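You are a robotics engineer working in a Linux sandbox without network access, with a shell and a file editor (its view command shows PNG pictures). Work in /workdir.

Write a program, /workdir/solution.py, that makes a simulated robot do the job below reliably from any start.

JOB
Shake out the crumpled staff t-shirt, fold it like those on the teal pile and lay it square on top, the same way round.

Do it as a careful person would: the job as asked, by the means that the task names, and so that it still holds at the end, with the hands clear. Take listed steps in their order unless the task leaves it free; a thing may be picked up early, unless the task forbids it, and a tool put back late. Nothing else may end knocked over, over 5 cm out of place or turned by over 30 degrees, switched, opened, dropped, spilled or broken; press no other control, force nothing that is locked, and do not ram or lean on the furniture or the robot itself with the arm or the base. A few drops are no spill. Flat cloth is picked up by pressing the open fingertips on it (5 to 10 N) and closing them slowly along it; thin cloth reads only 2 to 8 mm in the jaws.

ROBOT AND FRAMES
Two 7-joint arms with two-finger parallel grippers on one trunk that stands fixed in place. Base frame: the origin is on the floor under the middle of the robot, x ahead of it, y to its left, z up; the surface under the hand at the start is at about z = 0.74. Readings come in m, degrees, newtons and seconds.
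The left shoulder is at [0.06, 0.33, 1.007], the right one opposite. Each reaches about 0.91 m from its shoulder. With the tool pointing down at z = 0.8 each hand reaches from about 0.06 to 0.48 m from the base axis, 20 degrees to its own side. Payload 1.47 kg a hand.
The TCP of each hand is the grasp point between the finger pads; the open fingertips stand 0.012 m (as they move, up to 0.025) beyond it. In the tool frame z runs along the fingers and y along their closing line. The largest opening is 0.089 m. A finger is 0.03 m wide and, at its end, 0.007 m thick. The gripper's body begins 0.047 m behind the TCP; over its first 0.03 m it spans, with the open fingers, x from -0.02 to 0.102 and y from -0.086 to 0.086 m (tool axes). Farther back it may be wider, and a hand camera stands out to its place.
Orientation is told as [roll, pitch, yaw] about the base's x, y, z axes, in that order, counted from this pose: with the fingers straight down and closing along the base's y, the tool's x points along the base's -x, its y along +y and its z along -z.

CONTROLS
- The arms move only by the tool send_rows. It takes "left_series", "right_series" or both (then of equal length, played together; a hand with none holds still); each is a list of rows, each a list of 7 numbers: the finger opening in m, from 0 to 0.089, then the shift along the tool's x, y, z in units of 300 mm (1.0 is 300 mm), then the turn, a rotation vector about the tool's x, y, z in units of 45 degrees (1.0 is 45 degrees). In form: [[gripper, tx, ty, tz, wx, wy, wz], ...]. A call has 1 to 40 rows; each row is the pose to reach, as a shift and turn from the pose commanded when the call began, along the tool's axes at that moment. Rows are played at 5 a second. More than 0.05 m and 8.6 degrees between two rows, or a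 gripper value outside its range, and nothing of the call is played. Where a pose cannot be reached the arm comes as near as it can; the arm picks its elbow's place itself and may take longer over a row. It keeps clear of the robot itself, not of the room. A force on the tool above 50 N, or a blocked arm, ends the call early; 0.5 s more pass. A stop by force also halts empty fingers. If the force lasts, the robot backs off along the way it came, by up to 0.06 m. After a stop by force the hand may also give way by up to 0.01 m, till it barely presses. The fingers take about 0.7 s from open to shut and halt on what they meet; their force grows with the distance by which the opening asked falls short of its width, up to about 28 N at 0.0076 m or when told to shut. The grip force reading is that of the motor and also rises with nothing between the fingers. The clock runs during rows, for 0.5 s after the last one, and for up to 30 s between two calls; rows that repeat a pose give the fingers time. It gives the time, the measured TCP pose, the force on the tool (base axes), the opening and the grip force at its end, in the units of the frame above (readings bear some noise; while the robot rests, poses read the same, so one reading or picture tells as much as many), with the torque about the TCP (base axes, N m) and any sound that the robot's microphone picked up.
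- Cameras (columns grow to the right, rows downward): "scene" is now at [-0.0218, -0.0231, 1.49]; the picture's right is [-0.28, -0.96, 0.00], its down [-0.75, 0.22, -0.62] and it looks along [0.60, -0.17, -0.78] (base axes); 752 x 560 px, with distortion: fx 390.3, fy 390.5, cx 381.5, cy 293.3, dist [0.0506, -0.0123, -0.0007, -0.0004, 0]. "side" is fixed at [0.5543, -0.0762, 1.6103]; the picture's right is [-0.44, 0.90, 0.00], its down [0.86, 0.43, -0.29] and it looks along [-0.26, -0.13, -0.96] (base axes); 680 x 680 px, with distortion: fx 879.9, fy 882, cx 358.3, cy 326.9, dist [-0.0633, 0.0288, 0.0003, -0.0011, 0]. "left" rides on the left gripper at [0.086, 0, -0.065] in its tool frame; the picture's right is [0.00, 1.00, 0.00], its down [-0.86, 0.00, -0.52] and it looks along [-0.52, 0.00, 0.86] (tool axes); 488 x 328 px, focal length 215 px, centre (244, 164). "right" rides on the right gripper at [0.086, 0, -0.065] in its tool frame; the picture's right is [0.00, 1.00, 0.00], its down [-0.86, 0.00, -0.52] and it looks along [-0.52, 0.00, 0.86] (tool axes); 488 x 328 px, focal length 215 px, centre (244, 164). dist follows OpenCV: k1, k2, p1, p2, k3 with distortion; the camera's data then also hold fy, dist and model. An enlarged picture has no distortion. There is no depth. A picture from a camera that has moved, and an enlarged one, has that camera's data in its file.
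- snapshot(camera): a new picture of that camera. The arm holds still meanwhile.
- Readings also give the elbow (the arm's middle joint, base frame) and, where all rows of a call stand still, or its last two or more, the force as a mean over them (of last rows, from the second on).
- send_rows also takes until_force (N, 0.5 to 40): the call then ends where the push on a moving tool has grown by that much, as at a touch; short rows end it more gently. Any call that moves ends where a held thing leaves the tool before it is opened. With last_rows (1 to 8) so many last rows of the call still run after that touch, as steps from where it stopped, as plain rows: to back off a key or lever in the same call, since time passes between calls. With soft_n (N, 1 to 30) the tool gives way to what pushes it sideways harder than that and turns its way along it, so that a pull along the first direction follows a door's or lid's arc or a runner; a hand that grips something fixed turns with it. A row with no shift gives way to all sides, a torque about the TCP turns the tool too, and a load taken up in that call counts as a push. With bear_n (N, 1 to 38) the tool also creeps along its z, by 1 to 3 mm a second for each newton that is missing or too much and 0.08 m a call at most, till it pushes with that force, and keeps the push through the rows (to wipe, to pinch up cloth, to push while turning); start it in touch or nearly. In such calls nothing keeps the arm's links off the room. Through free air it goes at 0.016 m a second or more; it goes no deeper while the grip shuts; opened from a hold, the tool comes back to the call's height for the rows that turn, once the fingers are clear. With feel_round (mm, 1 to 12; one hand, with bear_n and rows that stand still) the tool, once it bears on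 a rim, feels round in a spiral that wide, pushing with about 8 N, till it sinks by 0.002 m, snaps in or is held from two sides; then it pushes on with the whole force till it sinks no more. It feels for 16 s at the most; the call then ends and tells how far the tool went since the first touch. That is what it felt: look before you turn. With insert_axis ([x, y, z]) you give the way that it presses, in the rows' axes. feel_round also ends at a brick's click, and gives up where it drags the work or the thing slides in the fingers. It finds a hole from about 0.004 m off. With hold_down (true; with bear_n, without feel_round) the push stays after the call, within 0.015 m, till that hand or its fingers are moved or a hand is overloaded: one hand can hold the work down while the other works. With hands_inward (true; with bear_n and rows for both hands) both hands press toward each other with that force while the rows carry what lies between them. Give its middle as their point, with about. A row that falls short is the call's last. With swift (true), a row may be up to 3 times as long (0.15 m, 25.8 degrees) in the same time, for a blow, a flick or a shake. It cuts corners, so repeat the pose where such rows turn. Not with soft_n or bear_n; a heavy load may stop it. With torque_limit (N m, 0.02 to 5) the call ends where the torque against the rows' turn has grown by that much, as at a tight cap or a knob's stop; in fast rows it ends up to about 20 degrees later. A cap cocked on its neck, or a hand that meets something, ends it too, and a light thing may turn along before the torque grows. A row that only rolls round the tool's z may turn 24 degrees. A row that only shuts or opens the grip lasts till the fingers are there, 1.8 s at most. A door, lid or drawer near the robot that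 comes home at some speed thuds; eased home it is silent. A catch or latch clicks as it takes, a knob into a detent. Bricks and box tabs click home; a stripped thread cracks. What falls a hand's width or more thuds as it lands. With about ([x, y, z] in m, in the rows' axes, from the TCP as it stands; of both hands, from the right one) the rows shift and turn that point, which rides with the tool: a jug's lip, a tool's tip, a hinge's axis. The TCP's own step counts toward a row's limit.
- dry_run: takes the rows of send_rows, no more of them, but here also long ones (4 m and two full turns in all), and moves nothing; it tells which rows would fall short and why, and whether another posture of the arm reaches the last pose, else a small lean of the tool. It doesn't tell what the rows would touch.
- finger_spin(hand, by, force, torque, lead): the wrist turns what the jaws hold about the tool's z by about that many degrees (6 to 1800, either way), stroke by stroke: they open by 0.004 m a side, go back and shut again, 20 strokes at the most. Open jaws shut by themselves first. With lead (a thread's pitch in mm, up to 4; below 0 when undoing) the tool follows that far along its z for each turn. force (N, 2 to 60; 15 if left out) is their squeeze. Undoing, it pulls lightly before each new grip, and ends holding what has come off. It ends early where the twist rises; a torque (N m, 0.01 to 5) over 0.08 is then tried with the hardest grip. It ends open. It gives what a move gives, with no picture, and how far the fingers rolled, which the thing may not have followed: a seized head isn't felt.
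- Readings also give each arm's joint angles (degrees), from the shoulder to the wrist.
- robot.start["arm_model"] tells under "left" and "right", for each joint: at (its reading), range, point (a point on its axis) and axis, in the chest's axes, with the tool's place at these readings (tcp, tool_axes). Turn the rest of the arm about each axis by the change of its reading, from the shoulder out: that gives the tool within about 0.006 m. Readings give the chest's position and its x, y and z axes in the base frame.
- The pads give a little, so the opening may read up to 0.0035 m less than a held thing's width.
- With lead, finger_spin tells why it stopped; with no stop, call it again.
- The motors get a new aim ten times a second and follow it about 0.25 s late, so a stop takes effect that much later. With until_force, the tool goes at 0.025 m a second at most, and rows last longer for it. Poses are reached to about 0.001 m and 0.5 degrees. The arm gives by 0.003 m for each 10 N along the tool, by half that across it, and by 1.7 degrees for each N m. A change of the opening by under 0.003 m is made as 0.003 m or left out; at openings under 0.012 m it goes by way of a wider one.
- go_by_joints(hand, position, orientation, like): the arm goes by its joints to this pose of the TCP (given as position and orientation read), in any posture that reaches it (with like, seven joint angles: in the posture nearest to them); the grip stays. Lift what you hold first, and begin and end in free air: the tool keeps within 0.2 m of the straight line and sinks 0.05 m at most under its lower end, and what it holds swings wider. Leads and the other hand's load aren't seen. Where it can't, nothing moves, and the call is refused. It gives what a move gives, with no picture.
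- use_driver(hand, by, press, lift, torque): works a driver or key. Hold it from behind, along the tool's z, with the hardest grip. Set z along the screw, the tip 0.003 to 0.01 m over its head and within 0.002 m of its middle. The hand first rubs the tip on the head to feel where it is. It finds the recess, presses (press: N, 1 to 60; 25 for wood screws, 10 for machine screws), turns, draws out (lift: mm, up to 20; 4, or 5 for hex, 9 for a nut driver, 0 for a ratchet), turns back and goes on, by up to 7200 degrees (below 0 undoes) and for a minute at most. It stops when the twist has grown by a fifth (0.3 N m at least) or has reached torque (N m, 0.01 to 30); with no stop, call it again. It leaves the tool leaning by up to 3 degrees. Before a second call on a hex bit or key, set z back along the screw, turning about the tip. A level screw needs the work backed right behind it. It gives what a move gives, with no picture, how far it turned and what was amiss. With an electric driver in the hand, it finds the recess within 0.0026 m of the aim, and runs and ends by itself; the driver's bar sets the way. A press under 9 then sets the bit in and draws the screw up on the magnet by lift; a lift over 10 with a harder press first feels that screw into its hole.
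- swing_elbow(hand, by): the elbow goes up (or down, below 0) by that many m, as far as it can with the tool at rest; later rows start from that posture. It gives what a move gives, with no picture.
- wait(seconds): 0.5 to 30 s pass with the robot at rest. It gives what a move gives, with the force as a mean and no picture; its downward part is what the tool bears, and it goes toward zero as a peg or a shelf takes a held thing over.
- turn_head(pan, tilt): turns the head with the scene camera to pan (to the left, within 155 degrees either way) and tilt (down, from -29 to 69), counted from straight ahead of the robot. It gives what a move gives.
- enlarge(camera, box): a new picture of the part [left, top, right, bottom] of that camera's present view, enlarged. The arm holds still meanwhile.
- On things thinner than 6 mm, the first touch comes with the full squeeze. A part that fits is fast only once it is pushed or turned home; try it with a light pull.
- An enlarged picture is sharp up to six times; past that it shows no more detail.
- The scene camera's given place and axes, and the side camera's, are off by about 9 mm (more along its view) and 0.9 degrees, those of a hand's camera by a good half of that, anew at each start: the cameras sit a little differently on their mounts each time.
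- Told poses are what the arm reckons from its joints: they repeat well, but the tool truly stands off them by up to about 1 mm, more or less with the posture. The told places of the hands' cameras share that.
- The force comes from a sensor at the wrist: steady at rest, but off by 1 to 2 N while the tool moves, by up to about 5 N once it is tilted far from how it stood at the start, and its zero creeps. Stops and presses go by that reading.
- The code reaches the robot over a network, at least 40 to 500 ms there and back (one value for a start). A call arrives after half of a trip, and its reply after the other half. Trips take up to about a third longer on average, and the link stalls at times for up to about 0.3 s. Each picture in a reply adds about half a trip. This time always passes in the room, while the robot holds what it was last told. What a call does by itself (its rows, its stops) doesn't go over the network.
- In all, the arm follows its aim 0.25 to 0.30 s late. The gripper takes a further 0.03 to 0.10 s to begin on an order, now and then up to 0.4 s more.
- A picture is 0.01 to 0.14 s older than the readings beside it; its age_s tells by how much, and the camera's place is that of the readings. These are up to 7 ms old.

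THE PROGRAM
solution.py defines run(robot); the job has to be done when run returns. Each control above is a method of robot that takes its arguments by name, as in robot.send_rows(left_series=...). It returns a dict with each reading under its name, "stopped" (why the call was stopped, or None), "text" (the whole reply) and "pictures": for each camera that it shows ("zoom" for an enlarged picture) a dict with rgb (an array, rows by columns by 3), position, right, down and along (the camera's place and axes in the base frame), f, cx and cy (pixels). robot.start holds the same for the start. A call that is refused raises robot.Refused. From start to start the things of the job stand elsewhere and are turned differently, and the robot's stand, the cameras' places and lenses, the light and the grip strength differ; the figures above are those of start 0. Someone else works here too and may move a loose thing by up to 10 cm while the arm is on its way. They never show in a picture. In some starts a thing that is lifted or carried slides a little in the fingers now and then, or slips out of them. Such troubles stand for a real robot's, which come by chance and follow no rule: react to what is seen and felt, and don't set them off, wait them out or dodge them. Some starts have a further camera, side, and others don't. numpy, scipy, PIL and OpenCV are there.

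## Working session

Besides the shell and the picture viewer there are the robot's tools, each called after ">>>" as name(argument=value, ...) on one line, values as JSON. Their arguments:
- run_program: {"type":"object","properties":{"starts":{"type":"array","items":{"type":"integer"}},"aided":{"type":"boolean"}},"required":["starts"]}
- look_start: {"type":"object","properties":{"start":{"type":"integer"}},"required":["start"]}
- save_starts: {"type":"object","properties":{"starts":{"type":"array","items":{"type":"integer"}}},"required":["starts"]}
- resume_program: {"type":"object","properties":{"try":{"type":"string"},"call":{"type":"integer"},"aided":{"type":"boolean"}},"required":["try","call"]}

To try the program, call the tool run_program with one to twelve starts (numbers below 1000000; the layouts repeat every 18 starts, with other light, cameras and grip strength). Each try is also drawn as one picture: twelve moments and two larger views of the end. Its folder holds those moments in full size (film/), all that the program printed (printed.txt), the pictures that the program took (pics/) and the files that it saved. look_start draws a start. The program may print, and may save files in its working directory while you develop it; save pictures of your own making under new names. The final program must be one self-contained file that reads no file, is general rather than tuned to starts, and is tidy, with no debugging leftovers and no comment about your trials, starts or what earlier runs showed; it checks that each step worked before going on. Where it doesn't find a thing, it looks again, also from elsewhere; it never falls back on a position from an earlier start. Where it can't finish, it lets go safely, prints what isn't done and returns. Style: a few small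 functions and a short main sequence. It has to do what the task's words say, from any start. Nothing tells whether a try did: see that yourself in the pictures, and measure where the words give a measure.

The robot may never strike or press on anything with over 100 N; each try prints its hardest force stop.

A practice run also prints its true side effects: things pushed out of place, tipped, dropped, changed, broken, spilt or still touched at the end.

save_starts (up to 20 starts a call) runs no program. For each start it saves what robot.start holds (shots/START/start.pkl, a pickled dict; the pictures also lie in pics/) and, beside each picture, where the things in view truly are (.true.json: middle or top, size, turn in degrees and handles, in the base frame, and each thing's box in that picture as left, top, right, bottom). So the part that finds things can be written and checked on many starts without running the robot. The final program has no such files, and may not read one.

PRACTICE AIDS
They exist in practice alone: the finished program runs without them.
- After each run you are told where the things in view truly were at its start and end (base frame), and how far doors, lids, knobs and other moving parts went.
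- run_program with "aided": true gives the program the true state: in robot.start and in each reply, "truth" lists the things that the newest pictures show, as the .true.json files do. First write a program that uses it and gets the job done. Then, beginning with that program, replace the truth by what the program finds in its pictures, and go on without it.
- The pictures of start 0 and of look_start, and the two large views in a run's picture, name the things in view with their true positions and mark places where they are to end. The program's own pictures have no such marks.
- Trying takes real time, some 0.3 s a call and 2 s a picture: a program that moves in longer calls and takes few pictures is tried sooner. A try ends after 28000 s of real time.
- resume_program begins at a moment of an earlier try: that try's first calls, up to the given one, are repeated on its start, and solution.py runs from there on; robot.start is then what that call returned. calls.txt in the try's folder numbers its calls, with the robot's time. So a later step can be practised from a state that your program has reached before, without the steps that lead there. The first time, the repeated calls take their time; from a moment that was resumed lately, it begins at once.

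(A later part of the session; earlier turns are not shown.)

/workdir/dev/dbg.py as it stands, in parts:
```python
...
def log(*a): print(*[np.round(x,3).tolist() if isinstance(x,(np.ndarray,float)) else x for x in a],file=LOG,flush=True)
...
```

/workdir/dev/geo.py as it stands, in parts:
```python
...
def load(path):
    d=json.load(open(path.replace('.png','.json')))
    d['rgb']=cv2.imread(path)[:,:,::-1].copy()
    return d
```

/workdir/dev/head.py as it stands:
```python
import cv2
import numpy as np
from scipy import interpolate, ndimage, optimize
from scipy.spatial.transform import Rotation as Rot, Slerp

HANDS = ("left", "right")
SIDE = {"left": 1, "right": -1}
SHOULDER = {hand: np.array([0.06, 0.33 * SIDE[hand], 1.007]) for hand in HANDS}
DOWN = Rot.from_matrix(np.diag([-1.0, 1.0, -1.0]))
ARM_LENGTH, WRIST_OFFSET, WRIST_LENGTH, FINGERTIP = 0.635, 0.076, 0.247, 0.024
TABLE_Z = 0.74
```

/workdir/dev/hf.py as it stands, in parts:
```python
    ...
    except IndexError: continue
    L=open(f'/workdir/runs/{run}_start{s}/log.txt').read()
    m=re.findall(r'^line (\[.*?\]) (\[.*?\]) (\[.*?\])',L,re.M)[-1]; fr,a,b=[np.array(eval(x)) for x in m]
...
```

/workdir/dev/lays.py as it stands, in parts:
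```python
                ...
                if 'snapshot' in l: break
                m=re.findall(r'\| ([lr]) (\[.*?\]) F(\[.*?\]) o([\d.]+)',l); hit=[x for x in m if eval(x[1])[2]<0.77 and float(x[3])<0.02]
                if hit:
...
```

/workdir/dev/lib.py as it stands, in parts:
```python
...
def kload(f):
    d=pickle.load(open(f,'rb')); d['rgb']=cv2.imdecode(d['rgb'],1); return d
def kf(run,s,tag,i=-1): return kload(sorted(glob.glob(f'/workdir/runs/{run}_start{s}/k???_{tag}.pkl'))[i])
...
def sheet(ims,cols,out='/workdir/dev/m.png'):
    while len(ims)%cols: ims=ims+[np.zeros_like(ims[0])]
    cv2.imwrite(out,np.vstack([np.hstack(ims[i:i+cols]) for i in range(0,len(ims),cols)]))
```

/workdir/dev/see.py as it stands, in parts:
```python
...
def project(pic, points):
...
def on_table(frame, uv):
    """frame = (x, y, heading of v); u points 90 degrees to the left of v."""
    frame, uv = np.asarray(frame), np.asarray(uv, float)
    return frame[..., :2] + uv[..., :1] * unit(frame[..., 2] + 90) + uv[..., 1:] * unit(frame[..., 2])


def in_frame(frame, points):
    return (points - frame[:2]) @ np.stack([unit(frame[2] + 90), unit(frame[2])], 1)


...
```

View /workdir/dev/m.png

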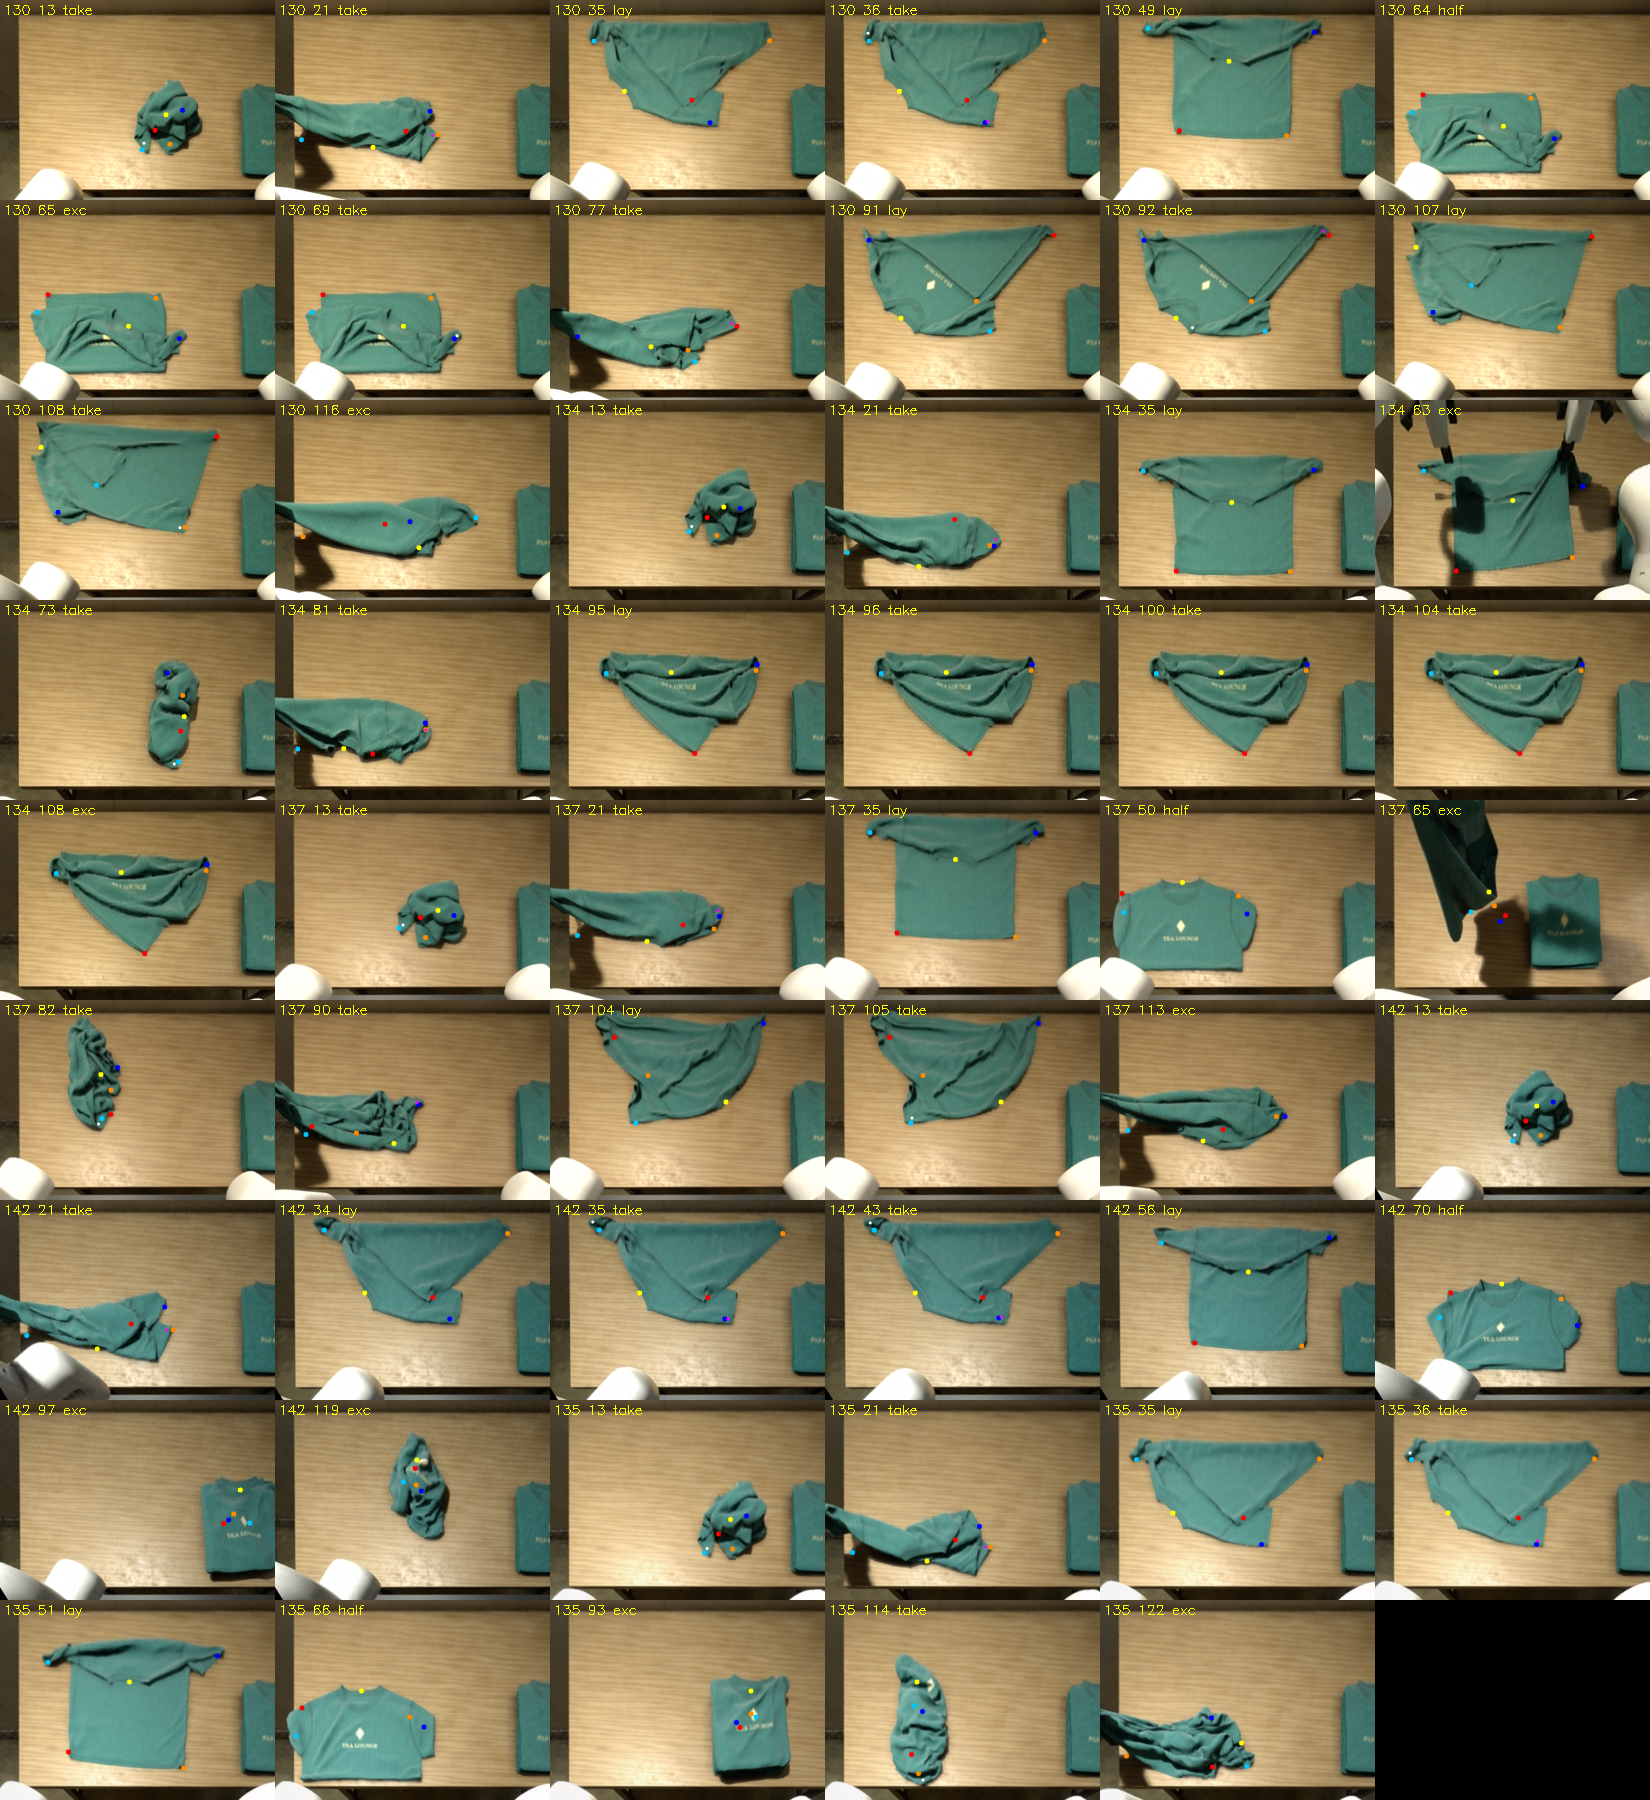

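```bash
cd /workdir; ls runs/017_start137 runs/017_start137/film runs/017_start137/pics | head -90; grep -v "TRUE\|OTHER" runs/017_start134/log.txt | sed -n 55,112p | cut -c1-230
```

```text
runs/017_start137:
calls.txt
film
film.png
k012_scene.pkl
k013_take.pkl
k021_take.pkl
k035_lay.pkl
k050_half.pkl
k057_pushed.pkl
k065_exc.pkl
k075_cleared.pkl
k082_take.pkl
k090_take.pkl
k104_lay.pkl
k105_take.pkl
k113_exc.pkl
log.txt
pics
printed.txt
solution.py

runs/017_start137/film:
00_0s.png
01_23s.png
02_37s.png
03_70s.png
04_97s.png
05_111s.png
06_143s.png
07_162s.png
08_195s.png
09_265s.png
10_311s.png
11_344s.png

runs/017_start137/pics:
000_left.json
000_left.png
000_right.json
000_right.png
000_scene.json
000_scene.png
000_side.json
000_side.png
005_scene.json
005_scene.png
007_zoom.json
007_zoom.png
008_zoom.json
008_zoom.png
011_zoom.json
011_zoom.png
012_zoom.json
012_zoom.png
015_scene.json
015_scene.png
016_scene.json
016_scene.png
028_scene.json
028_scene.png
049_scene.json
049_scene.png
050_scene.json
050_scene.png
070_scene.json
070_scene.png
077_scene.json
077_scene.png
078_scene.json
078_scene.png
088_scene.json
088_scene.png
100_scene.json
100_scene.png
108_scene.json
108_scene.png
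118_scene.json
118_scene.png
134_scene.json
134_scene.png
135_scene.json
135_scene.png
144_scene.json
144_scene.png
40 send_rows 109.2 r11 | l [0.723, 0.214, 0.753] F[-0.3, 0.0, -0.1] o0.0388 | r [0.723, -0.231, 0.753] F[-0.6, 0.2, 0.5] o0.0416  J [10, 53, -1, 8, 52, 0]
41 send_rows 117.0 r101 | l [0.726, 0.213, 0.744] F[1.5, 0.6, 6.4] o0.0 | r [0.725, -0.231, 0.744] F[-0.5, 0.6, 7.7] o0.0049  J [11, 54, -1, 8, 53, 0]
missed the left hand holds no cloth
42 send_rows 120.3 r41 | l [0.725, 0.212, 0.744] F[-0.5, 0.2, 0.0] o0.0595 | r [0.725, -0.231, 0.745] F[-0.6, 0.2, 0.2] o0.0598  J [10, 54, -1, 8, 53, 0]
43 send_rows 125.2 r18 | l [0.218, 0.603, 1.073] F[-0.1, 0.2, 0.0] o0.0508 | r [0.221, -0.6, 1.079] F[-0.4, 0.2, 0.1] o0.0508  J [-11, -39, -32, -12, -38, -30]
44 go_by_joints 127.1 r3 | l [0.218, 0.603, 1.073] F[-0.4, 0.1, -0.2] o0.0508 | r [0.221, -0.6, 1.079] F[-0.1, 0.2, -0.1] o0.0508  J [-57, -31, -1, -12, -38, -30]
45 go_by_joints 129.0 r2 | l [0.218, 0.602, 1.073] F[-0.3, 0.2, -0.3] o0.0508 | r [0.221, -0.6, 1.079] F[-0.6, 0.4, 0.4] o0.0508  J [-57, -31, -1, -59, -31, 0]
46 snapshot 129.0 r1 | l [0.218, 0.602, 1.073] F[-0.3, 0.2, -0.3] o0.0508 | r [0.221, -0.6, 1.079] F[-0.6, 0.4, 0.4] o0.0508  J [-57, -31, -1, -59, -31, 0]
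hem [1.093, -0.003, 181.16] 0.003 0.362
sides [np.float64(0.2435), np.float64(0.23850000000000002)]
47 send_rows 134.8 r6 | l [0.725, 0.204, 0.873] F[-0.4, 0.1, -0.4] o0.0388 | r [0.734, -0.221, 0.873] F[-0.7, 0.0, 0.2] o0.0388  J [-7, 51, 35, -8, 53, 34]
48 go_by_joints 136.6 r2 | l [0.725, 0.203, 0.872] F[-0.4, 0.2, -0.2] o0.0388 | r [0.734, -0.221, 0.874] F[-0.5, 0.0, 0.2] o0.0388  J [10, 46, 0, -8, 53, 34]
49 go_by_joints 138.3 r2 | l [0.725, 0.203, 0.872] F[-0.3, 0.1, 0.0] o0.0388 | r [0.734, -0.221, 0.874] F[-0.3, 0.2, 0.4] o0.0388  J [10, 46, 0, 9, 49, 0]
50 send_rows 140.7 r14 | l [0.725, 0.205, 0.753] F[-0.5, 0.2, -0.3] o0.0388 | r [0.734, -0.221, 0.752] F[-0.5, 0.2, 0.3] o0.0388  J [11, 54, 0, 9, 55, 0]
51 send_rows 148.5 r118 | l [0.728, 0.205, 0.744] F[0.7, 0.5, 7.2] o0.0 | r [0.737, -0.221, 0.745] F[0.4, 1.1, 7.0] o0.0063  J [11, 55, 0, 9, 56, 0]
missed the left hand holds no cloth
52 send_rows 151.0 r34 | l [0.728, 0.205, 0.745] F[-0.8, 0.3, 0.0] o0.0595 | r [0.737, -0.221, 0.746] F[-0.8, 0.4, 0.2] o0.0598  J [11, 54, 0, 9, 56, 0]
53 send_rows 156.8 r18 | l [0.221, 0.599, 1.08] F[-0.4, 0.4, -0.4] o0.0508 | r [0.222, -0.601, 1.08] F[-0.5, 0.2, 0.4] o0.0511  J [-11, -39, -31, -13, -37, -30]
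54 go_by_joints 159.6 r3 | l [0.22, 0.599, 1.081] F[-0.5, 0.3, -0.4] o0.0508 | r [0.222, -0.601, 1.08] F[-0.5, 0.2, 0.4] o0.0511  J [-59, -31, 0, -13, -37, -30]
55 go_by_joints 161.5 r2 | l [0.22, 0.599, 1.081] F[-0.4, 0.3, -0.3] o0.0508 | r [0.223, -0.602, 1.08] F[-0.4, 0.3, 0.2] o0.0511  J [-59, -31, 0, -56, -30, -1]
56 snapshot 161.5 r1 | l [0.22, 0.599, 1.081] F[-0.4, 0.3, -0.3] o0.0508 | r [0.223, -0.602, 1.08] F[-0.4, 0.3, 0.2] o0.0511  J [-59, -31, 0, -56, -30, -1]
hem [1.099, 0.008, 182.69] 0.003 0.356
sides [np.float64(0.23900000000000002), np.float64(0.23900000000000002)]
57 send_rows 166.8 r8 | l [0.727, 0.19, 0.873] F[-0.5, 0.1, 0.3] o0.0416 | r [0.745, -0.208, 0.874] F[-0.5, 0.3, 0.6] o0.0392  J [-6, 53, 37, -5, 54, 32]
58 go_by_joints 168.6 r2 | l [0.727, 0.19, 0.873] F[-0.6, 0.1, 0.0] o0.0416 | r [0.745, -0.208, 0.873] F[-0.5, 0.4, 0.3] o0.0392  J [12, 48, 0, -5, 54, 32]
59 go_by_joints 170.3 r2 | l [0.727, 0.19, 0.873] F[-0.5, 0.1, -0.2] o0.0416 | r [0.745, -0.208, 0.874] F[-0.3, 0.2, 0.1] o0.0392  J [12, 48, 0, 10, 50, 0]
60 send_rows 172.6 r13 | l [0.727, 0.189, 0.752] F[-0.3, 0.0, 0.0] o0.0416 | r [0.746, -0.209, 0.753] F[-0.3, 0.6, 0.3] o0.0392  J [12, 55, 0, 10, 59, 0]
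61 send_rows 180.4 r129 | l [0.729, 0.189, 0.745] F[0.4, 0.5, 6.7] o0.0059 | r [0.748, -0.208, 0.745] F[-1.1, 0.0, 6.9] o0.0066  J [12, 55, 0, 10, 61, 0]
62 send_rows 182.3 r25 | l [0.725, 0.195, 0.844] F[-0.3, 0.2, 0.1] o0.0 | r [0.742, -0.202, 0.843] F[-0.5, 0.4, -0.3] o0.0056 stopped in row 4 (left hand): the held thing left the tool; the commanded pose is now the  J [12, 50, -1
SETBACK the left hand holds no cloth
63 snapshot 182.3 r4 | l [0.725, 0.195, 0.844] F[-0.3, 0.2, 0.1] o0.0 | r [0.742, -0.202, 0.843] F[-0.5, 0.4, -0.3] o0.0056  J [12, 50, -1, 11, 52, -1]
KEEP exc
64 send_rows 184.6 r16 | l [0.725, 0.195, 0.844] F[-0.2, 0.1, 0.1] o0.0598 | r [0.742, -0.202, 0.843] F[-0.5, 0.3, -0.2] o0.0056  J [12, 50, -1, 11, 52, -1]
65 send_rows 189.8 r48 | l [0.221, 0.601, 1.08] F[-0.2, 0.1, -0.1] o0.0511 | r [0.742, -0.202, 0.843] F[-0.2, 0.3, -0.3] o0.0056  J [-10, -39, -31, 11, 52, -1]
66 go_by_joints 192.6 r24 | l [0.221, 0.6, 1.08] F[-0.6, 0.2, 0.0] o0.0511 | r [0.742, -0.202, 0.843] F[-0.3, 0.4, -0.1] o0.0056  J [-59, -31, 0, 11, 52, -1]
67 send_rows 197.7 r53 | l [0.221, 0.6, 1.08] F[-0.3, 0.3, -0.2] o0.0511 | r [0.477, -0.156, 1.448] F[-0.9, -0.2, -2.2] o0.0056  J [-59, -31, 0, 15, -18, 3]
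68 send_rows 200.0 r22 | l [0.221, 0.6, 1.08] F[-0.2, 0.2, -0.1] o0.0511 | r [0.476, -0.156, 1.451] F[-0.8, -0.3, -1.6] o0.0056  J [-59, -31, 0, 15, -18, 4]
69 send_rows 204.6 r49 | l [0.221, 0.6, 1.08] F[-0.2, 0.1, -0.1] o0.0511 | r [0.731, -0.157, 0.822] F[-0.6, 0.1, 0.1] o0.0053  J [-59, -31, 0, 12, 54, 3]
70 send_rows 207.1 r25 | l [0.221, 0.6, 1.08] F[-0.1, 0.1, -0.1] o0.0511 | r [0.73, -0.157, 0.821] F[-0.5, 0.2, 0.2] o0.0598  J [-59, -31, 0, 12, 54, 3]
71 send_rows 211.9 r23 | l [0.221, 0.6, 1.08] F[0.0, 0.1, 0.0] o0.0511 | r [0.219, -0.599, 1.08] F[-0.5, 0.4, -0.3] o0.0511  J [-59, -31, 0, -18, -37, -27]
72 go_by_joints 213.8 r3 | l [0.221, 0.601, 1.08] F[-0.2, 0.0, 0.0] o0.0511 | r [0.219, -0.599, 1.08] F[-0.7, 0.4, 0.3] o0.0511  J [-59, -31, 0, -59, -31, 0]
73 snapshot 213.8 r2 | l [0.221, 0.601, 1.08] F[-0.2, 0.0, 0.0] o0.0511 | r [0.219, -0.599, 1.08] F[-0.7, 0.4, 0.3] o0.0511  J [-59, -31, 0, -59, -31, 0]
KEEP take
74 send_rows 219.5 r6 | l [0.437, -0.171, 0.874] F[-0.2, 0.1, 0.1] o0.0511 | r [0.219, -0.599, 1.08] F[-0.6, 0.1, 0.5] o0.0511  J [-82, -63, 100, -59, -31, 0]
75 go_by_joints 224.1 r5 | l [0.437, -0.17, 0.875] F[-0.3, 0.1, 0.0] o0.0511 | r [0.219, -0.599, 1.08] F[-0.7, 0.2, 0.1] o0.0511  J [53, 33, 0, -59, -31, 0]
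76 send_rows 226.1 r12 | l [0.433, -0.171, 0.752] F[-0.2, 0.3, 0.1] o0.0479 | r [0.219, -0.6, 1.08] F[-0.6, 0.2, 0.2] o0.0511  J [53, 43, 0, -59, -31, 0]
77 send_rows 229.5 r36 | l [0.435, -0.173, 0.744] F[-0.5, 0.2, 6.6] o0.0056 | r [0.219, -0.599, 1.081] F[-0.6, 0.2, 0.1] o0.0511  J [53, 43, 0, -59, -31, 0]
78 send_rows 235.1 r60 | l [0.5, -0.248, 1.524] F[-0.3, -0.1, -0.9] o0.0053 | r [0.219, -0.599, 1.08] F[-0.6, 0.1, 0.1] o0.0511  J [49, 20, 4, -59, -31, 0]
79 send_rows 237.6 r22 | l [0.497, -0.246, 1.531] F[-0.2, 0.2, -0.7] o0.0053 | r [0.219, -0.6, 1.08] F[-0.5, 0.3, 0.4] o0.0511  J [49, 20, 5, -59, -31, 0]
80 send_rows 243.6 r58 | l [0.498, 0.434, 0.9] F[-0.1, -0.1, -0.3] o0.0053 | r [0.219, -0.599, 1.08] F[-0.6, 0.2, 0.1] o0.0511  J [16, -1, -29, -59, -31, 0]
81 snapshot 243.6 r4 | l [0.498, 0.434, 0.9] F[-0.1, -0.1, -0.3] o0.0053 | r [0.219, -0.599, 1.08] F[-0.6, 0.2, 0.1] o0.0511  J [16, -1, -29, -59, -31, 0]
KEEP take
82 send_rows 248.5 r41 | l [0.498, 0.434, 0.9] F[-0.2, -0.1, -0.2] o0.0053 | r [0.568, -0.082, 0.87] F[-0.6, 0.2, 0.2] o0.0392  J [16, -1, -29, -8, 28, 41]
83 go_by_joints 250.3 r14 | l [0.498, 0.434, 0.9] F[-0.2, -0.1, -0.2] o0.0053 | r [0.568, -0.082, 0.87] F[-0.7, 0.1, 0.0] o0.0392  J [16, -1, -29, 25, 22, 0]
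84 send_rows 252.3 r16 | l [0.498, 0.434, 0.9] F[-0.1, 0.0, -0.2] o0.0053 | r [0.569, -0.082, 0.752] F[-0.4, 0.2, 0.4] o0.036  J [16, -1, -29, 24, 32, 1]
85 send_rows 260.1 r68 | l [0.498, 0.434, 0.9] F[-0.2, -0.1, 0.0] o0.0053 | r [0.571, -0.08, 0.744] F[0.4, 0.3, 7.1] o0.0049  J [16, -1, -29, 24, 33, 1]
86 send_rows 265.4 r44 | l [0.526, 0.254, 1.338] F[-0.3, -0.6, -0.3] o0.0053 | r [0.527, -0.264, 1.337] F[-0.6, 0.8, -0.9] o0.0038  J [25, -10, -12, 16, -10, -6]
87 send_rows 268.9 r26 | l [0.526, 0.309, 1.34] F[-0.2, -3.2, -0.3] o0.0049 | r [0.526, -0.322, 1.34] F[-0.5, 3.3, -0.5] o0.0046 stopped in row 2 (right hand): the force on the tool changed by as much as was asked; the  J [22, -10
```

```bash
cd /workdir; f=$(ls runs/017_start129/pics/*scene*.true.json 2>/dev/null | tail -1); echo $f; python3 -c "
import json,sys
for t in json.load(open('$f')):
    if 'shirt' in t['name'] or 'pile' in t['name']: print(t)
" | cut -c1-1500; cat runs/017_start129/printed.txt | head -20; ls runs/017_start129 | head -40
```

```text
calls.txt
film
film.png
k012_scene.pkl
k013_take.pkl
k021_take.pkl
k035_lay.pkl
k036_take.pkl
k049_lay.pkl
k064_half.pkl
k071_pushed.pkl
k080_hang3.pkl
k083_open.pkl
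k089_done.pkl
k090_dz.pkl
k097_end.pkl
k098_ez.pkl
log.txt
pics
printed.txt
solution.pyTraceback (most recent call last):
  File "<string>", line 3, in <module>
    for t in json.load(open('')):
                       ~~~~^^^^
FileNotFoundError: [Errno 2] No such file or directory: ''
```

```bash
cd /workdir; sed -n 38,43p runs/017_start134/calls.txt | cut -c1-600; sed -n 62,66p runs/017_start137/calls.txt | cut -c1-700; ls runs/017_start134/film runs/017_start134/pics | tr '\n' ' '; cat dev/lib.py
```

```text
38 105.1 s go_by_joints
39 106.9 s go_by_joints
40 109.2 s send_rows
41 117.0 s send_rows
42 120.3 s send_rows
43 125.2 s send_rows
62 177.3 s send_rows
63 181.1 s send_rows
64 183.1 s send_rows
65 183.6 s snapshot
66 186.1 s send_rows
runs/017_start134/film: 00_0s.png 01_21s.png 02_45s.png 03_67s.png 04_95s.png 05_109s.png 06_149s.png 07_180s.png 08_214s.png 09_260s.png 10_309s.png 11_337s.png  runs/017_start134/pics: 000_left.json 000_left.png 000_right.json 000_right.png 000_scene.json 000_scene.png 000_side.json 000_side.png 005_scene.json 005_scene.png 007_zoom.json 007_zoom.png 008_zoom.json 008_zoom.png 011_zoom.json 011_zoom.png 012_zoom.json 012_zoom.png 015_scene.json 015_scene.png 016_scene.json 016_scene.png 028_scene.json 028_scene.png 048_scene.json 048_scene.png 049_scene.json 049_scene.png 063_scene.json 063_scene.png 076_scene.json 076_scene.png 085_scene.json 085_scene.png 097_scene.json 097_scene.png 107_scene.json 107_scene.png 124_scene.json 124_scene.png 125_scene.json 125_scene.png 130_scene.json 130_scene.png 134_scene.json 134_scene.png 138_scene.json 138_scene.png import pickle,glob,re,time,json,sys
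exec(open('/workdir/dev/head.py').read()+open('/workdir/dev/see.py').read())
def kload(f):
    d=pickle.load(open(f,'rb')); d['rgb']=cv2.imdecode(d['rgb'],1); return d
def kf(run,s,tag,i=-1): return kload(sorted(glob.glob(f'/workdir/runs/{run}_start{s}/k???_{tag}.pkl'))[i])
PILE={0:(.475,-.574),1:(.425,-.424),2:(.475,-.524),3:(.475,-.474),4:(.425,-.424),5:(.425,-.424),6:(.425,-.224),7:(.475,-.574),8:(.575,-.574),9:(.525,-.524),10:(.425,-.324),11:(.425,-.524),12:(.625,-.624),13:(.525,-.474),16:(.425,-.324),17:(.575,-.574)}
def px(p): p=np.asarray(p); return np.stack([(p[...,1]-MAP_Y[0,0])/CELL,(p[...,0]-MAP_X[0,0])/CELL],-1)
def dots(im,P,c,r=1):
    for q in px(P).reshape(-1,2): cv2.circle(im,(int(round(q[0])),int(round(q[1]))),r,c,-1)
def crop(im,c,w=0.9,h=0.8,t='',k=1.0):
    q=px(c); W,H=int(w/CELL),int(h/CELL); o=cv2.getRectSubPix(im,(W,H),(float(q[0]),float(q[1])))[::-1,::-1,::-1].copy()
    if k!=1: o=cv2.resize(o,None,fx=k,fy=k,interpolation=cv2.INTER_AREA if k<1 else cv2.INTER_CUBIC)
    cv2.putText(o,t,(3,14),0,0.45,(0,255,255),1); return o
def sheet(ims,cols,out='/workdir/dev/m.png'):
    while len(ims)%cols: ims=ims+[np.zeros_like(ims[0])]
    cv2.imwrite(out,np.vstack([np.hstack(ims[i:i+cols]) for i in range(0,len(ims),cols)]))
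```

```bash
cd /workdir; grep -c . /dev/null; grep -h -B1 "^missed\|SETBACK" runs/01[4-7]_*/log.txt | grep -v "^--" | cut -c1-200 | head -80
```

```text
0
36 send_rows 117.4 r55 | l [0.722, 0.574, 0.743] F[-1.1, -0.8, 7.0] o0.0044 | r [0.661, 0.138, 0.744] F[-1.0, -1.1, 7.1] o0.0 
SETBACK the right hand holds no cloth
   !! right hand out of reach, approached as far as the arm can: row 1 (row 1: the arm is stretched; short by 0.025 m and 1.0 degrees) [-20.2, 56.1, -4.0, 59.3, 5.1, 34.7, -2.4] [-145.0, -84.4, 136.3,
missed the left hand fell short
   !! right hand out of reach, approached as far as the arm can: row 1 (row 1: the arm is stretched; short by 0.036 m and 2.0 degrees) [-19.0, 56.0, -4.8, 62.4, 6.5, 31.8, -3.2] [-145.1, -85.6, 135.7,
missed the left hand fell short
   !! right hand out of reach, approached as far as the arm can: row 1 (row 1: the arm is stretched; short by 0.03 m and 2.0 degrees) [-17.9, 54.8, -5.0, 65.3, 6.8, 30.3, -3.4] [-145.3, -85.3, 147.3, 
missed the left hand fell short
79 send_rows 274.3 r5 | l [0.22, 0.6, 1.079] F[-0.1, 0.1, -0.7] o0.0508 | r [0.218, -0.601, 1.075] F[0.9, -0.1, 0.0] o0.0512 
SETBACK the fingers get no hold on the shirt
hem [1.132, 0.012, 164.588] 0.016 0.276
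SETBACK the shirt does not come to lie flat
63 send_rows 166.2 r26 | l [0.249, 0.118, 1.3] F[0.3, -1.7, -0.4] o0.0 | r [0.563, 0.124, 1.263] F[-0.3, 0.1, -1.3] o0.0031 stopped in row 2 (left hand): the force on the tool changed by as much as wa
SETBACK the left hand holds no cloth
KEEP half
SETBACK the doubled shirt does not show its front
61 send_rows 185.7 r31 | l [0.425, 0.368, 1.339] F[0.5, 1.2, -1.1] o0.0036 | r [0.425, -0.278, 1.342] F[-0.4, 0.2, -0.4] o0.0 stopped in row 2 (right hand): the held thing left the tool; the commanded
SETBACK the right hand holds no cloth
39 send_rows 105.8 r113 | l [0.737, 0.578, 0.743] F[-1.6, -0.2, 6.9] o0.0041 | r [0.738, 0.144, 0.747] F[1.5, -1.1, 7.9] o0.0  J [-20, 66, 0, 35, 75, 0]
missed the right hand holds no cloth
KEEP half
SETBACK the doubled shirt does not show its front
41 send_rows 117.0 r101 | l [0.726, 0.213, 0.744] F[1.5, 0.6, 6.4] o0.0 | r [0.725, -0.231, 0.744] F[-0.5, 0.6, 7.7] o0.0049  J [11, 54, -1, 8, 53, 0]
missed the left hand holds no cloth
51 send_rows 148.5 r118 | l [0.728, 0.205, 0.744] F[0.7, 0.5, 7.2] o0.0 | r [0.737, -0.221, 0.745] F[0.4, 1.1, 7.0] o0.0063  J [11, 55, 0, 9, 56, 0]
missed the left hand holds no cloth
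62 send_rows 182.3 r25 | l [0.725, 0.195, 0.844] F[-0.3, 0.2, 0.1] o0.0 | r [0.742, -0.202, 0.843] F[-0.5, 0.4, -0.3] o0.0056 stopped in row 4 (left hand): the held thing left the tool; the commanded 
SETBACK the left hand holds no cloth
   !! left hand out of reach, approached as far as the arm can: row 24 (row 24: the arm is stretched; short by 0.004 m and 1.0 degrees) [27.6, 82.6, 41.2, 24.3, -54.1, 27.1, 19.6] [-56.8, -31.9, -2.0,
missed the left hand fell short
   !! left hand out of reach, approached as far as the arm can: row 25 (row 25: the arm is stretched; short by 0.038 m and 2.0 degrees) [29.3, 84.3, 42.3, 21.8, -55.0, 27.2, 18.7] [-56.8, -31.9, -2.0,
missed the left hand fell short
   !! left hand out of reach, approached as far as the arm can: row 24 (row 24: the arm is stretched; short by 0.03 m and 2.0 degrees) [27.2, 82.8, 44.4, 25.6, -59.1, 27.9, 20.6] [-56.8, -31.9, -2.1, 
missed the left hand fell short
107 send_rows 336.5 r5 | l [0.219, 0.6, 1.081] F[0.1, 0.2, 0.4] o0.0508 | r [0.219, -0.599, 1.078] F[-0.7, -0.1, 0.4] o0.0511  J [-68, -31, 6, -56, -31, -2]
SETBACK the fingers get no hold on the shirt
  File "solution.py", line 801, in run
    log('SETBACK',e); keep('exc',g.look()); ch=e.choosers or ANY_TIP
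flaw [0.008, -0.027] 8.053 [-0.149, 0.145, -0.195, 0.182]
SETBACK the shirt does not lie square on the pile
64 send_rows 183.1 r48 | l [0.262, 0.122, 1.303] F[0.4, 0.1, -0.3] o0.0029 | r [0.533, 0.128, 1.291] F[-1.2, 1.7, 0.1] o0.0049 stopped in row 6 (right hand): the force on the tool passed its limit at 
SETBACK stopped in row 6 (right hand): the force on the tool passed its limit at 50 N (the readings are from after the stop); the commanded pose is now the measured one
flaw [0.001, -0.006] -3.29 [-0.159, 0.152, -0.197, 0.171]
SETBACK the shirt sticks out over the pile
39 send_rows 108.9 r81 | l [0.857, 0.606, 0.748] F[-1.5, -1.1, 8.2] o0.0 | r [0.467, 0.064, 0.744] F[-0.2, -0.5, 7.5] o0.0044  J [-20, 77, 2, 44, 33, 0]
missed the left hand holds no cloth
KEEP dz
SETBACK the shirt's front does not show on the pile
```

```bash
cd /workdir; python3 -c "
import json,glob
f=sorted(glob.glob('shots/0/pics/*scene.true.json'))[0]
d=json.load(open(f))
d=d if isinstance(d,list) else d.get('things',d)
for t in d: print(str(t)[:900])
"; grep -h TRUE runs/017_start129/log.txt | tail -2; grep -h OTHER runs/017_start129/log.txt | tail -6
```

```text
{'name': 'teal staff t-shirt', 'centre': [0.521, -0.181, 0.782], 'corners': [[0.631, -0.249, 0.751], [0.539, -0.031, 0.748], [0.463, -0.035, 0.747], [0.423, -0.268, 0.763]], 'top_z': 0.869, 'own_corners': [[0.524, -0.118, 0.742], [0.443, -0.135, 0.741], [0.524, -0.253, 0.741], [0.488, -0.032, 0.741]], 'lies_open': 0.13, 'neck': [0.547, -0.191, 0.747], 'box': [319, 257, 433, 354]}
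   TRUE [[0.522, -0.157, 0.795], [0.536, -0.219, 0.788], [0.513, -0.172, 0.794], [0.518, -0.24, 0.78]] [0.628, -0.193, 0.781] 0.29 0.82 C [[0.596, -0.343, 0.777], [0.616, -0.054, 0.801], [0.276, -0.068, 0.796], [0.307, -0.336, 0.808]] [0.438, -0.191, 0.792]
   TRUE [[0.523, -0.448, 0.795], [0.534, -0.51, 0.787], [0.513, -0.463, 0.794], [0.516, -0.531, 0.78]] [0.634, -0.486, 0.781] 0.29 0.819 C [[0.621, -0.346, 0.801], [0.281, -0.349, 0.796], [0.3, -0.618, 0.808], [0.597, -0.629, 0.777]] [0.437, -0.479, 0.792]
   OTHER folded teal t-shirt [0.475, -0.474, 0.769] -89.0
   OTHER folded teal t-shirt [0.481, -0.482, 0.749] -91.0
   OTHER folded teal t-shirt [0.471, -0.191, 0.769] -87.0
   OTHER folded teal t-shirt [0.476, -0.193, 0.749] -90.0
   OTHER folded teal t-shirt [0.471, -0.478, 0.769] -89.0
   OTHER folded teal t-shirt [0.478, -0.477, 0.749] -91.0
```

View /workdir/runs/017_start129/film.png

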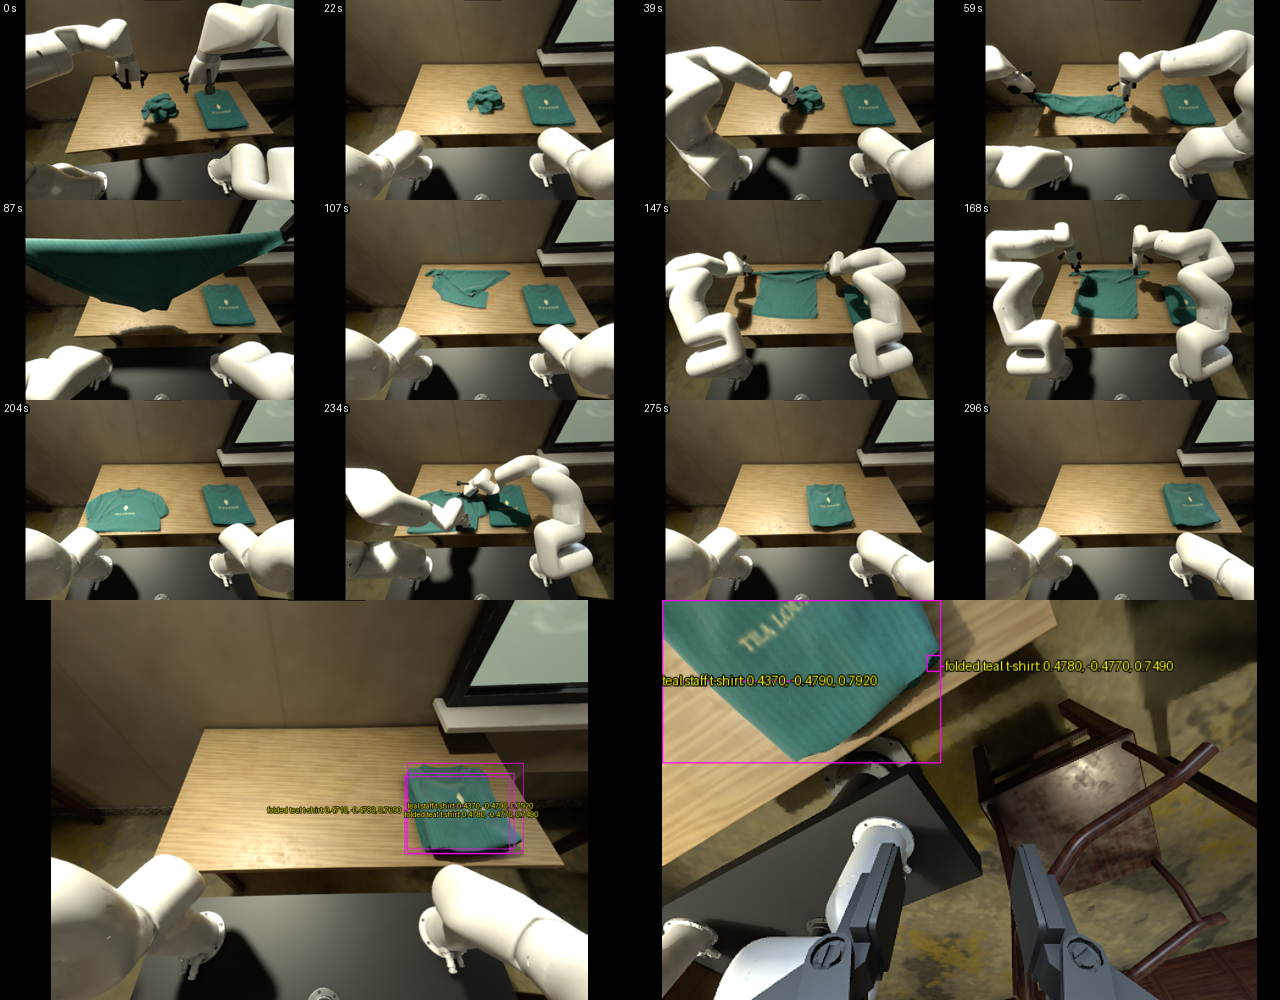

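```bash
cd /workdir; python3 - <<'E'
exec(open('/workdir/dev/lib.py').read())
a=kload('runs/017_start137/k065_exc.pkl')['rgb'][:,:,::-1]
b=kf('017',129,'hang3')['rgb'][:,:,::-1]
c=cv2.imread('runs/017_start134/film/05_109s.png'); d=cv2.imread('runs/017_start134/film/06_149s.png')
print(a.shape,c.shape)
R=lambda im:cv2.resize(np.ascontiguousarray(im),(752,560))
sheet([R(a),R(b),R(c),R(d)],2)
E
grep -h "^6[234] send" runs/017_start137/log.txt | cut -c1-330
```

```text
(560, 752, 3) (400, 640, 3)
62 send_rows 177.3 r20 | l [0.271, 0.114, 0.799] F[0.4, 0.1, -0.6] o0.0032 | r [0.534, 0.144, 0.79] F[0.2, 0.6, -0.1] o0.0049  J [7, -21, 42, 20, 39, 21]
63 send_rows 181.1 r42 | l [0.264, 0.114, 1.298] F[1.2, 0.0, -0.9] o0.0029 | r [0.535, 0.124, 1.287] F[-0.7, 0.7, -0.4] o0.0049  J [12, -33, 2, 24, 10, 12]
64 send_rows 183.1 r48 | l [0.262, 0.122, 1.303] F[0.4, 0.1, -0.3] o0.0029 | r [0.533, 0.128, 1.291] F[-1.2, 1.7, 0.1] o0.0049 stopped in row 6 (right hand): the force on the tool passed its limit at 50 N (the reading J [12, -33, 1, 23, 9, 13]
```

View /workdir/dev/m.png

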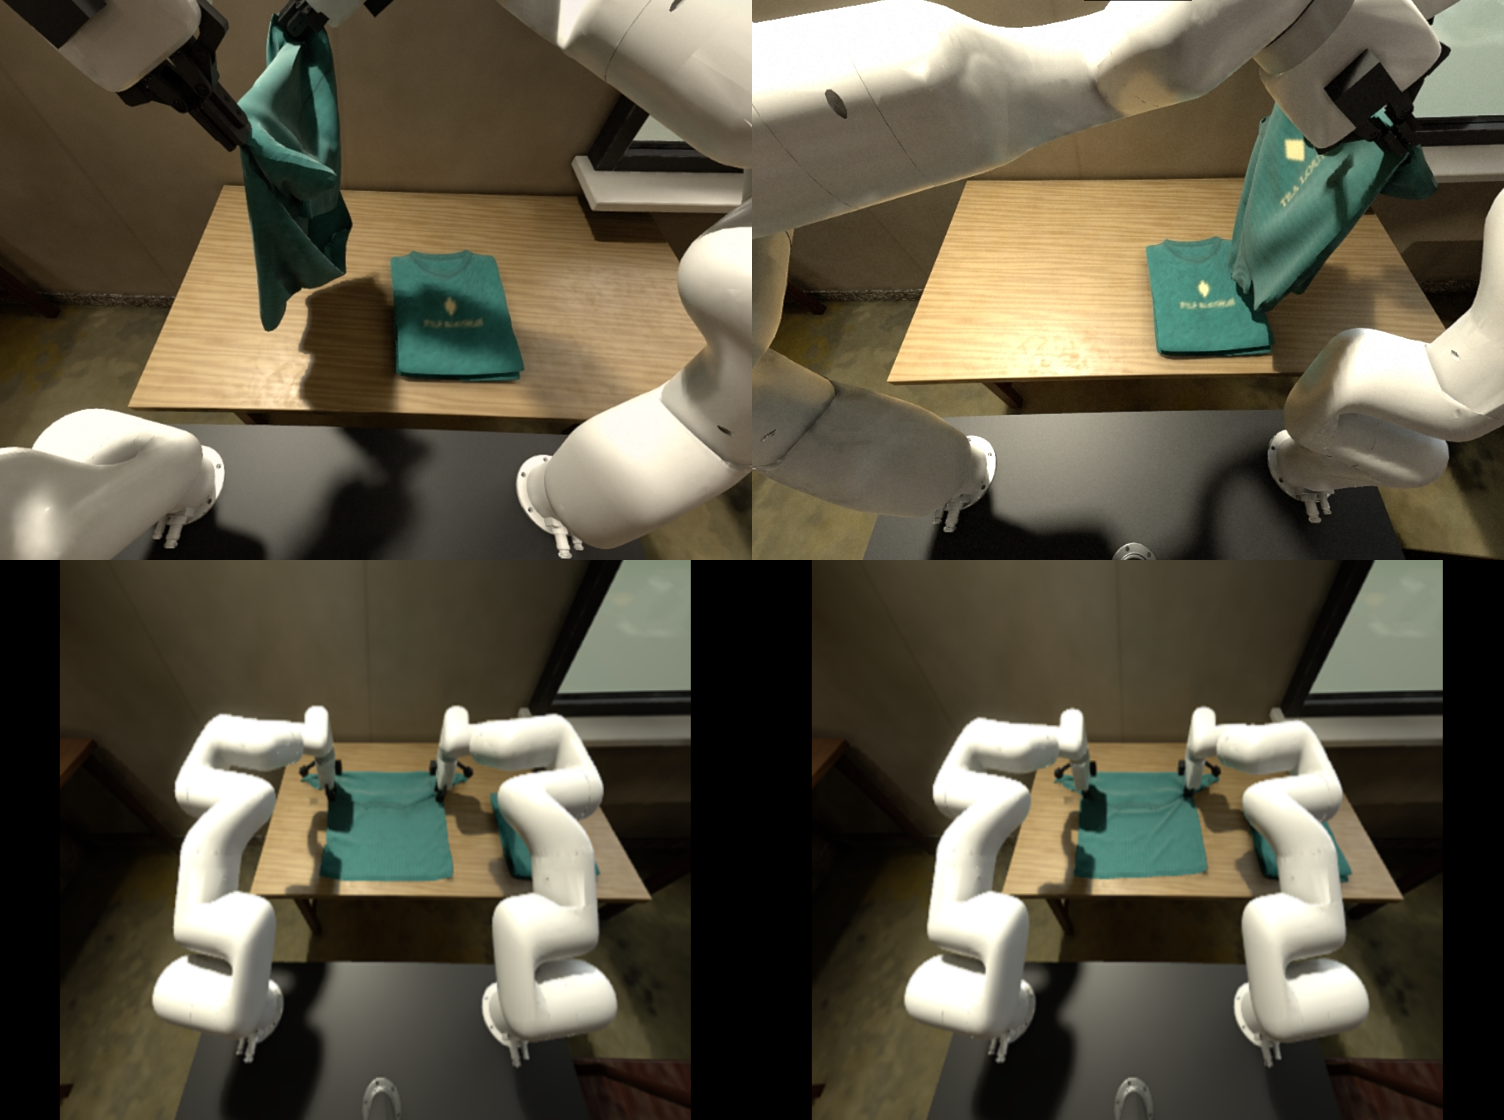

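```bash
cd /workdir; python3 - <<'E'
exec(open('/workdir/dev/lib.py').read())
ims=[]
for run,S in (('017',[130,137,132,142,128,135,134,138,131,127,129,139]),):
  for s in S:
    L=open(f'runs/{run}_start{s}/log.txt').read()
    i=L.index('\nsides'); fr=np.array(eval(re.findall(r'^hem (\[.*?\])',L[:i],re.M)[-1]))
    n=int(re.findall(r'^(\d+) snapshot',L[:i],re.M)[-1])
    f=[f for f in sorted(glob.glob(f'runs/{run}_start{s}/k???_lay.pkl')) if int(f.split('/')[-1][1:4])<=n][-1]
    pic=kload(f); r=0.001
    v,u=np.meshgrid(np.arange(0.1,0.45,r),np.arange(-0.4,0.4,r),indexing='ij')
    P=on_table(fr,np.stack([u,v],-1)); uv=project(pic,np.concatenate([P,np.full(P.shape[:2]+(1,),0.744)],-1)).astype(np.float32)
    im=cv2.remap(np.ascontiguousarray(pic['rgb']),uv,None,cv2.INTER_CUBIC)[:,:,::-1].copy()
    im=np.clip(im*1.4,0,255).astype(np.uint8)
    for l in L[i:].split('\n')[:10]:
        m=re.findall(r'\| ([lr]) (\[.*?\]) F(\[.*?\]) o([\d.]+)',l)
        if m and float(m[0][3])<0.02:
            for x in m:
                q=in_frame(fr,np.array(eval(x[1]))[:2]); c=(int((q[0]+0.4)/r),int((q[1]-0.1)/r))
                cv2.rectangle(im,(c[0]-15,c[1]-27),(c[0]+15,c[1]+27),(0,0,255),1); cv2.putText(im,x[3],(c[0]-25,c[1]+50),0,0.5,(0,255,255),1)
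            break
    cv2.putText(im,str(s),(3,340),0,0.6,(0,255,255),1); ims.append(cv2.resize(im,None,fx=0.75,fy=0.75,interpolation=cv2.INTER_AREA))
sheet(ims,3)
E
```

```text
(no output)
```

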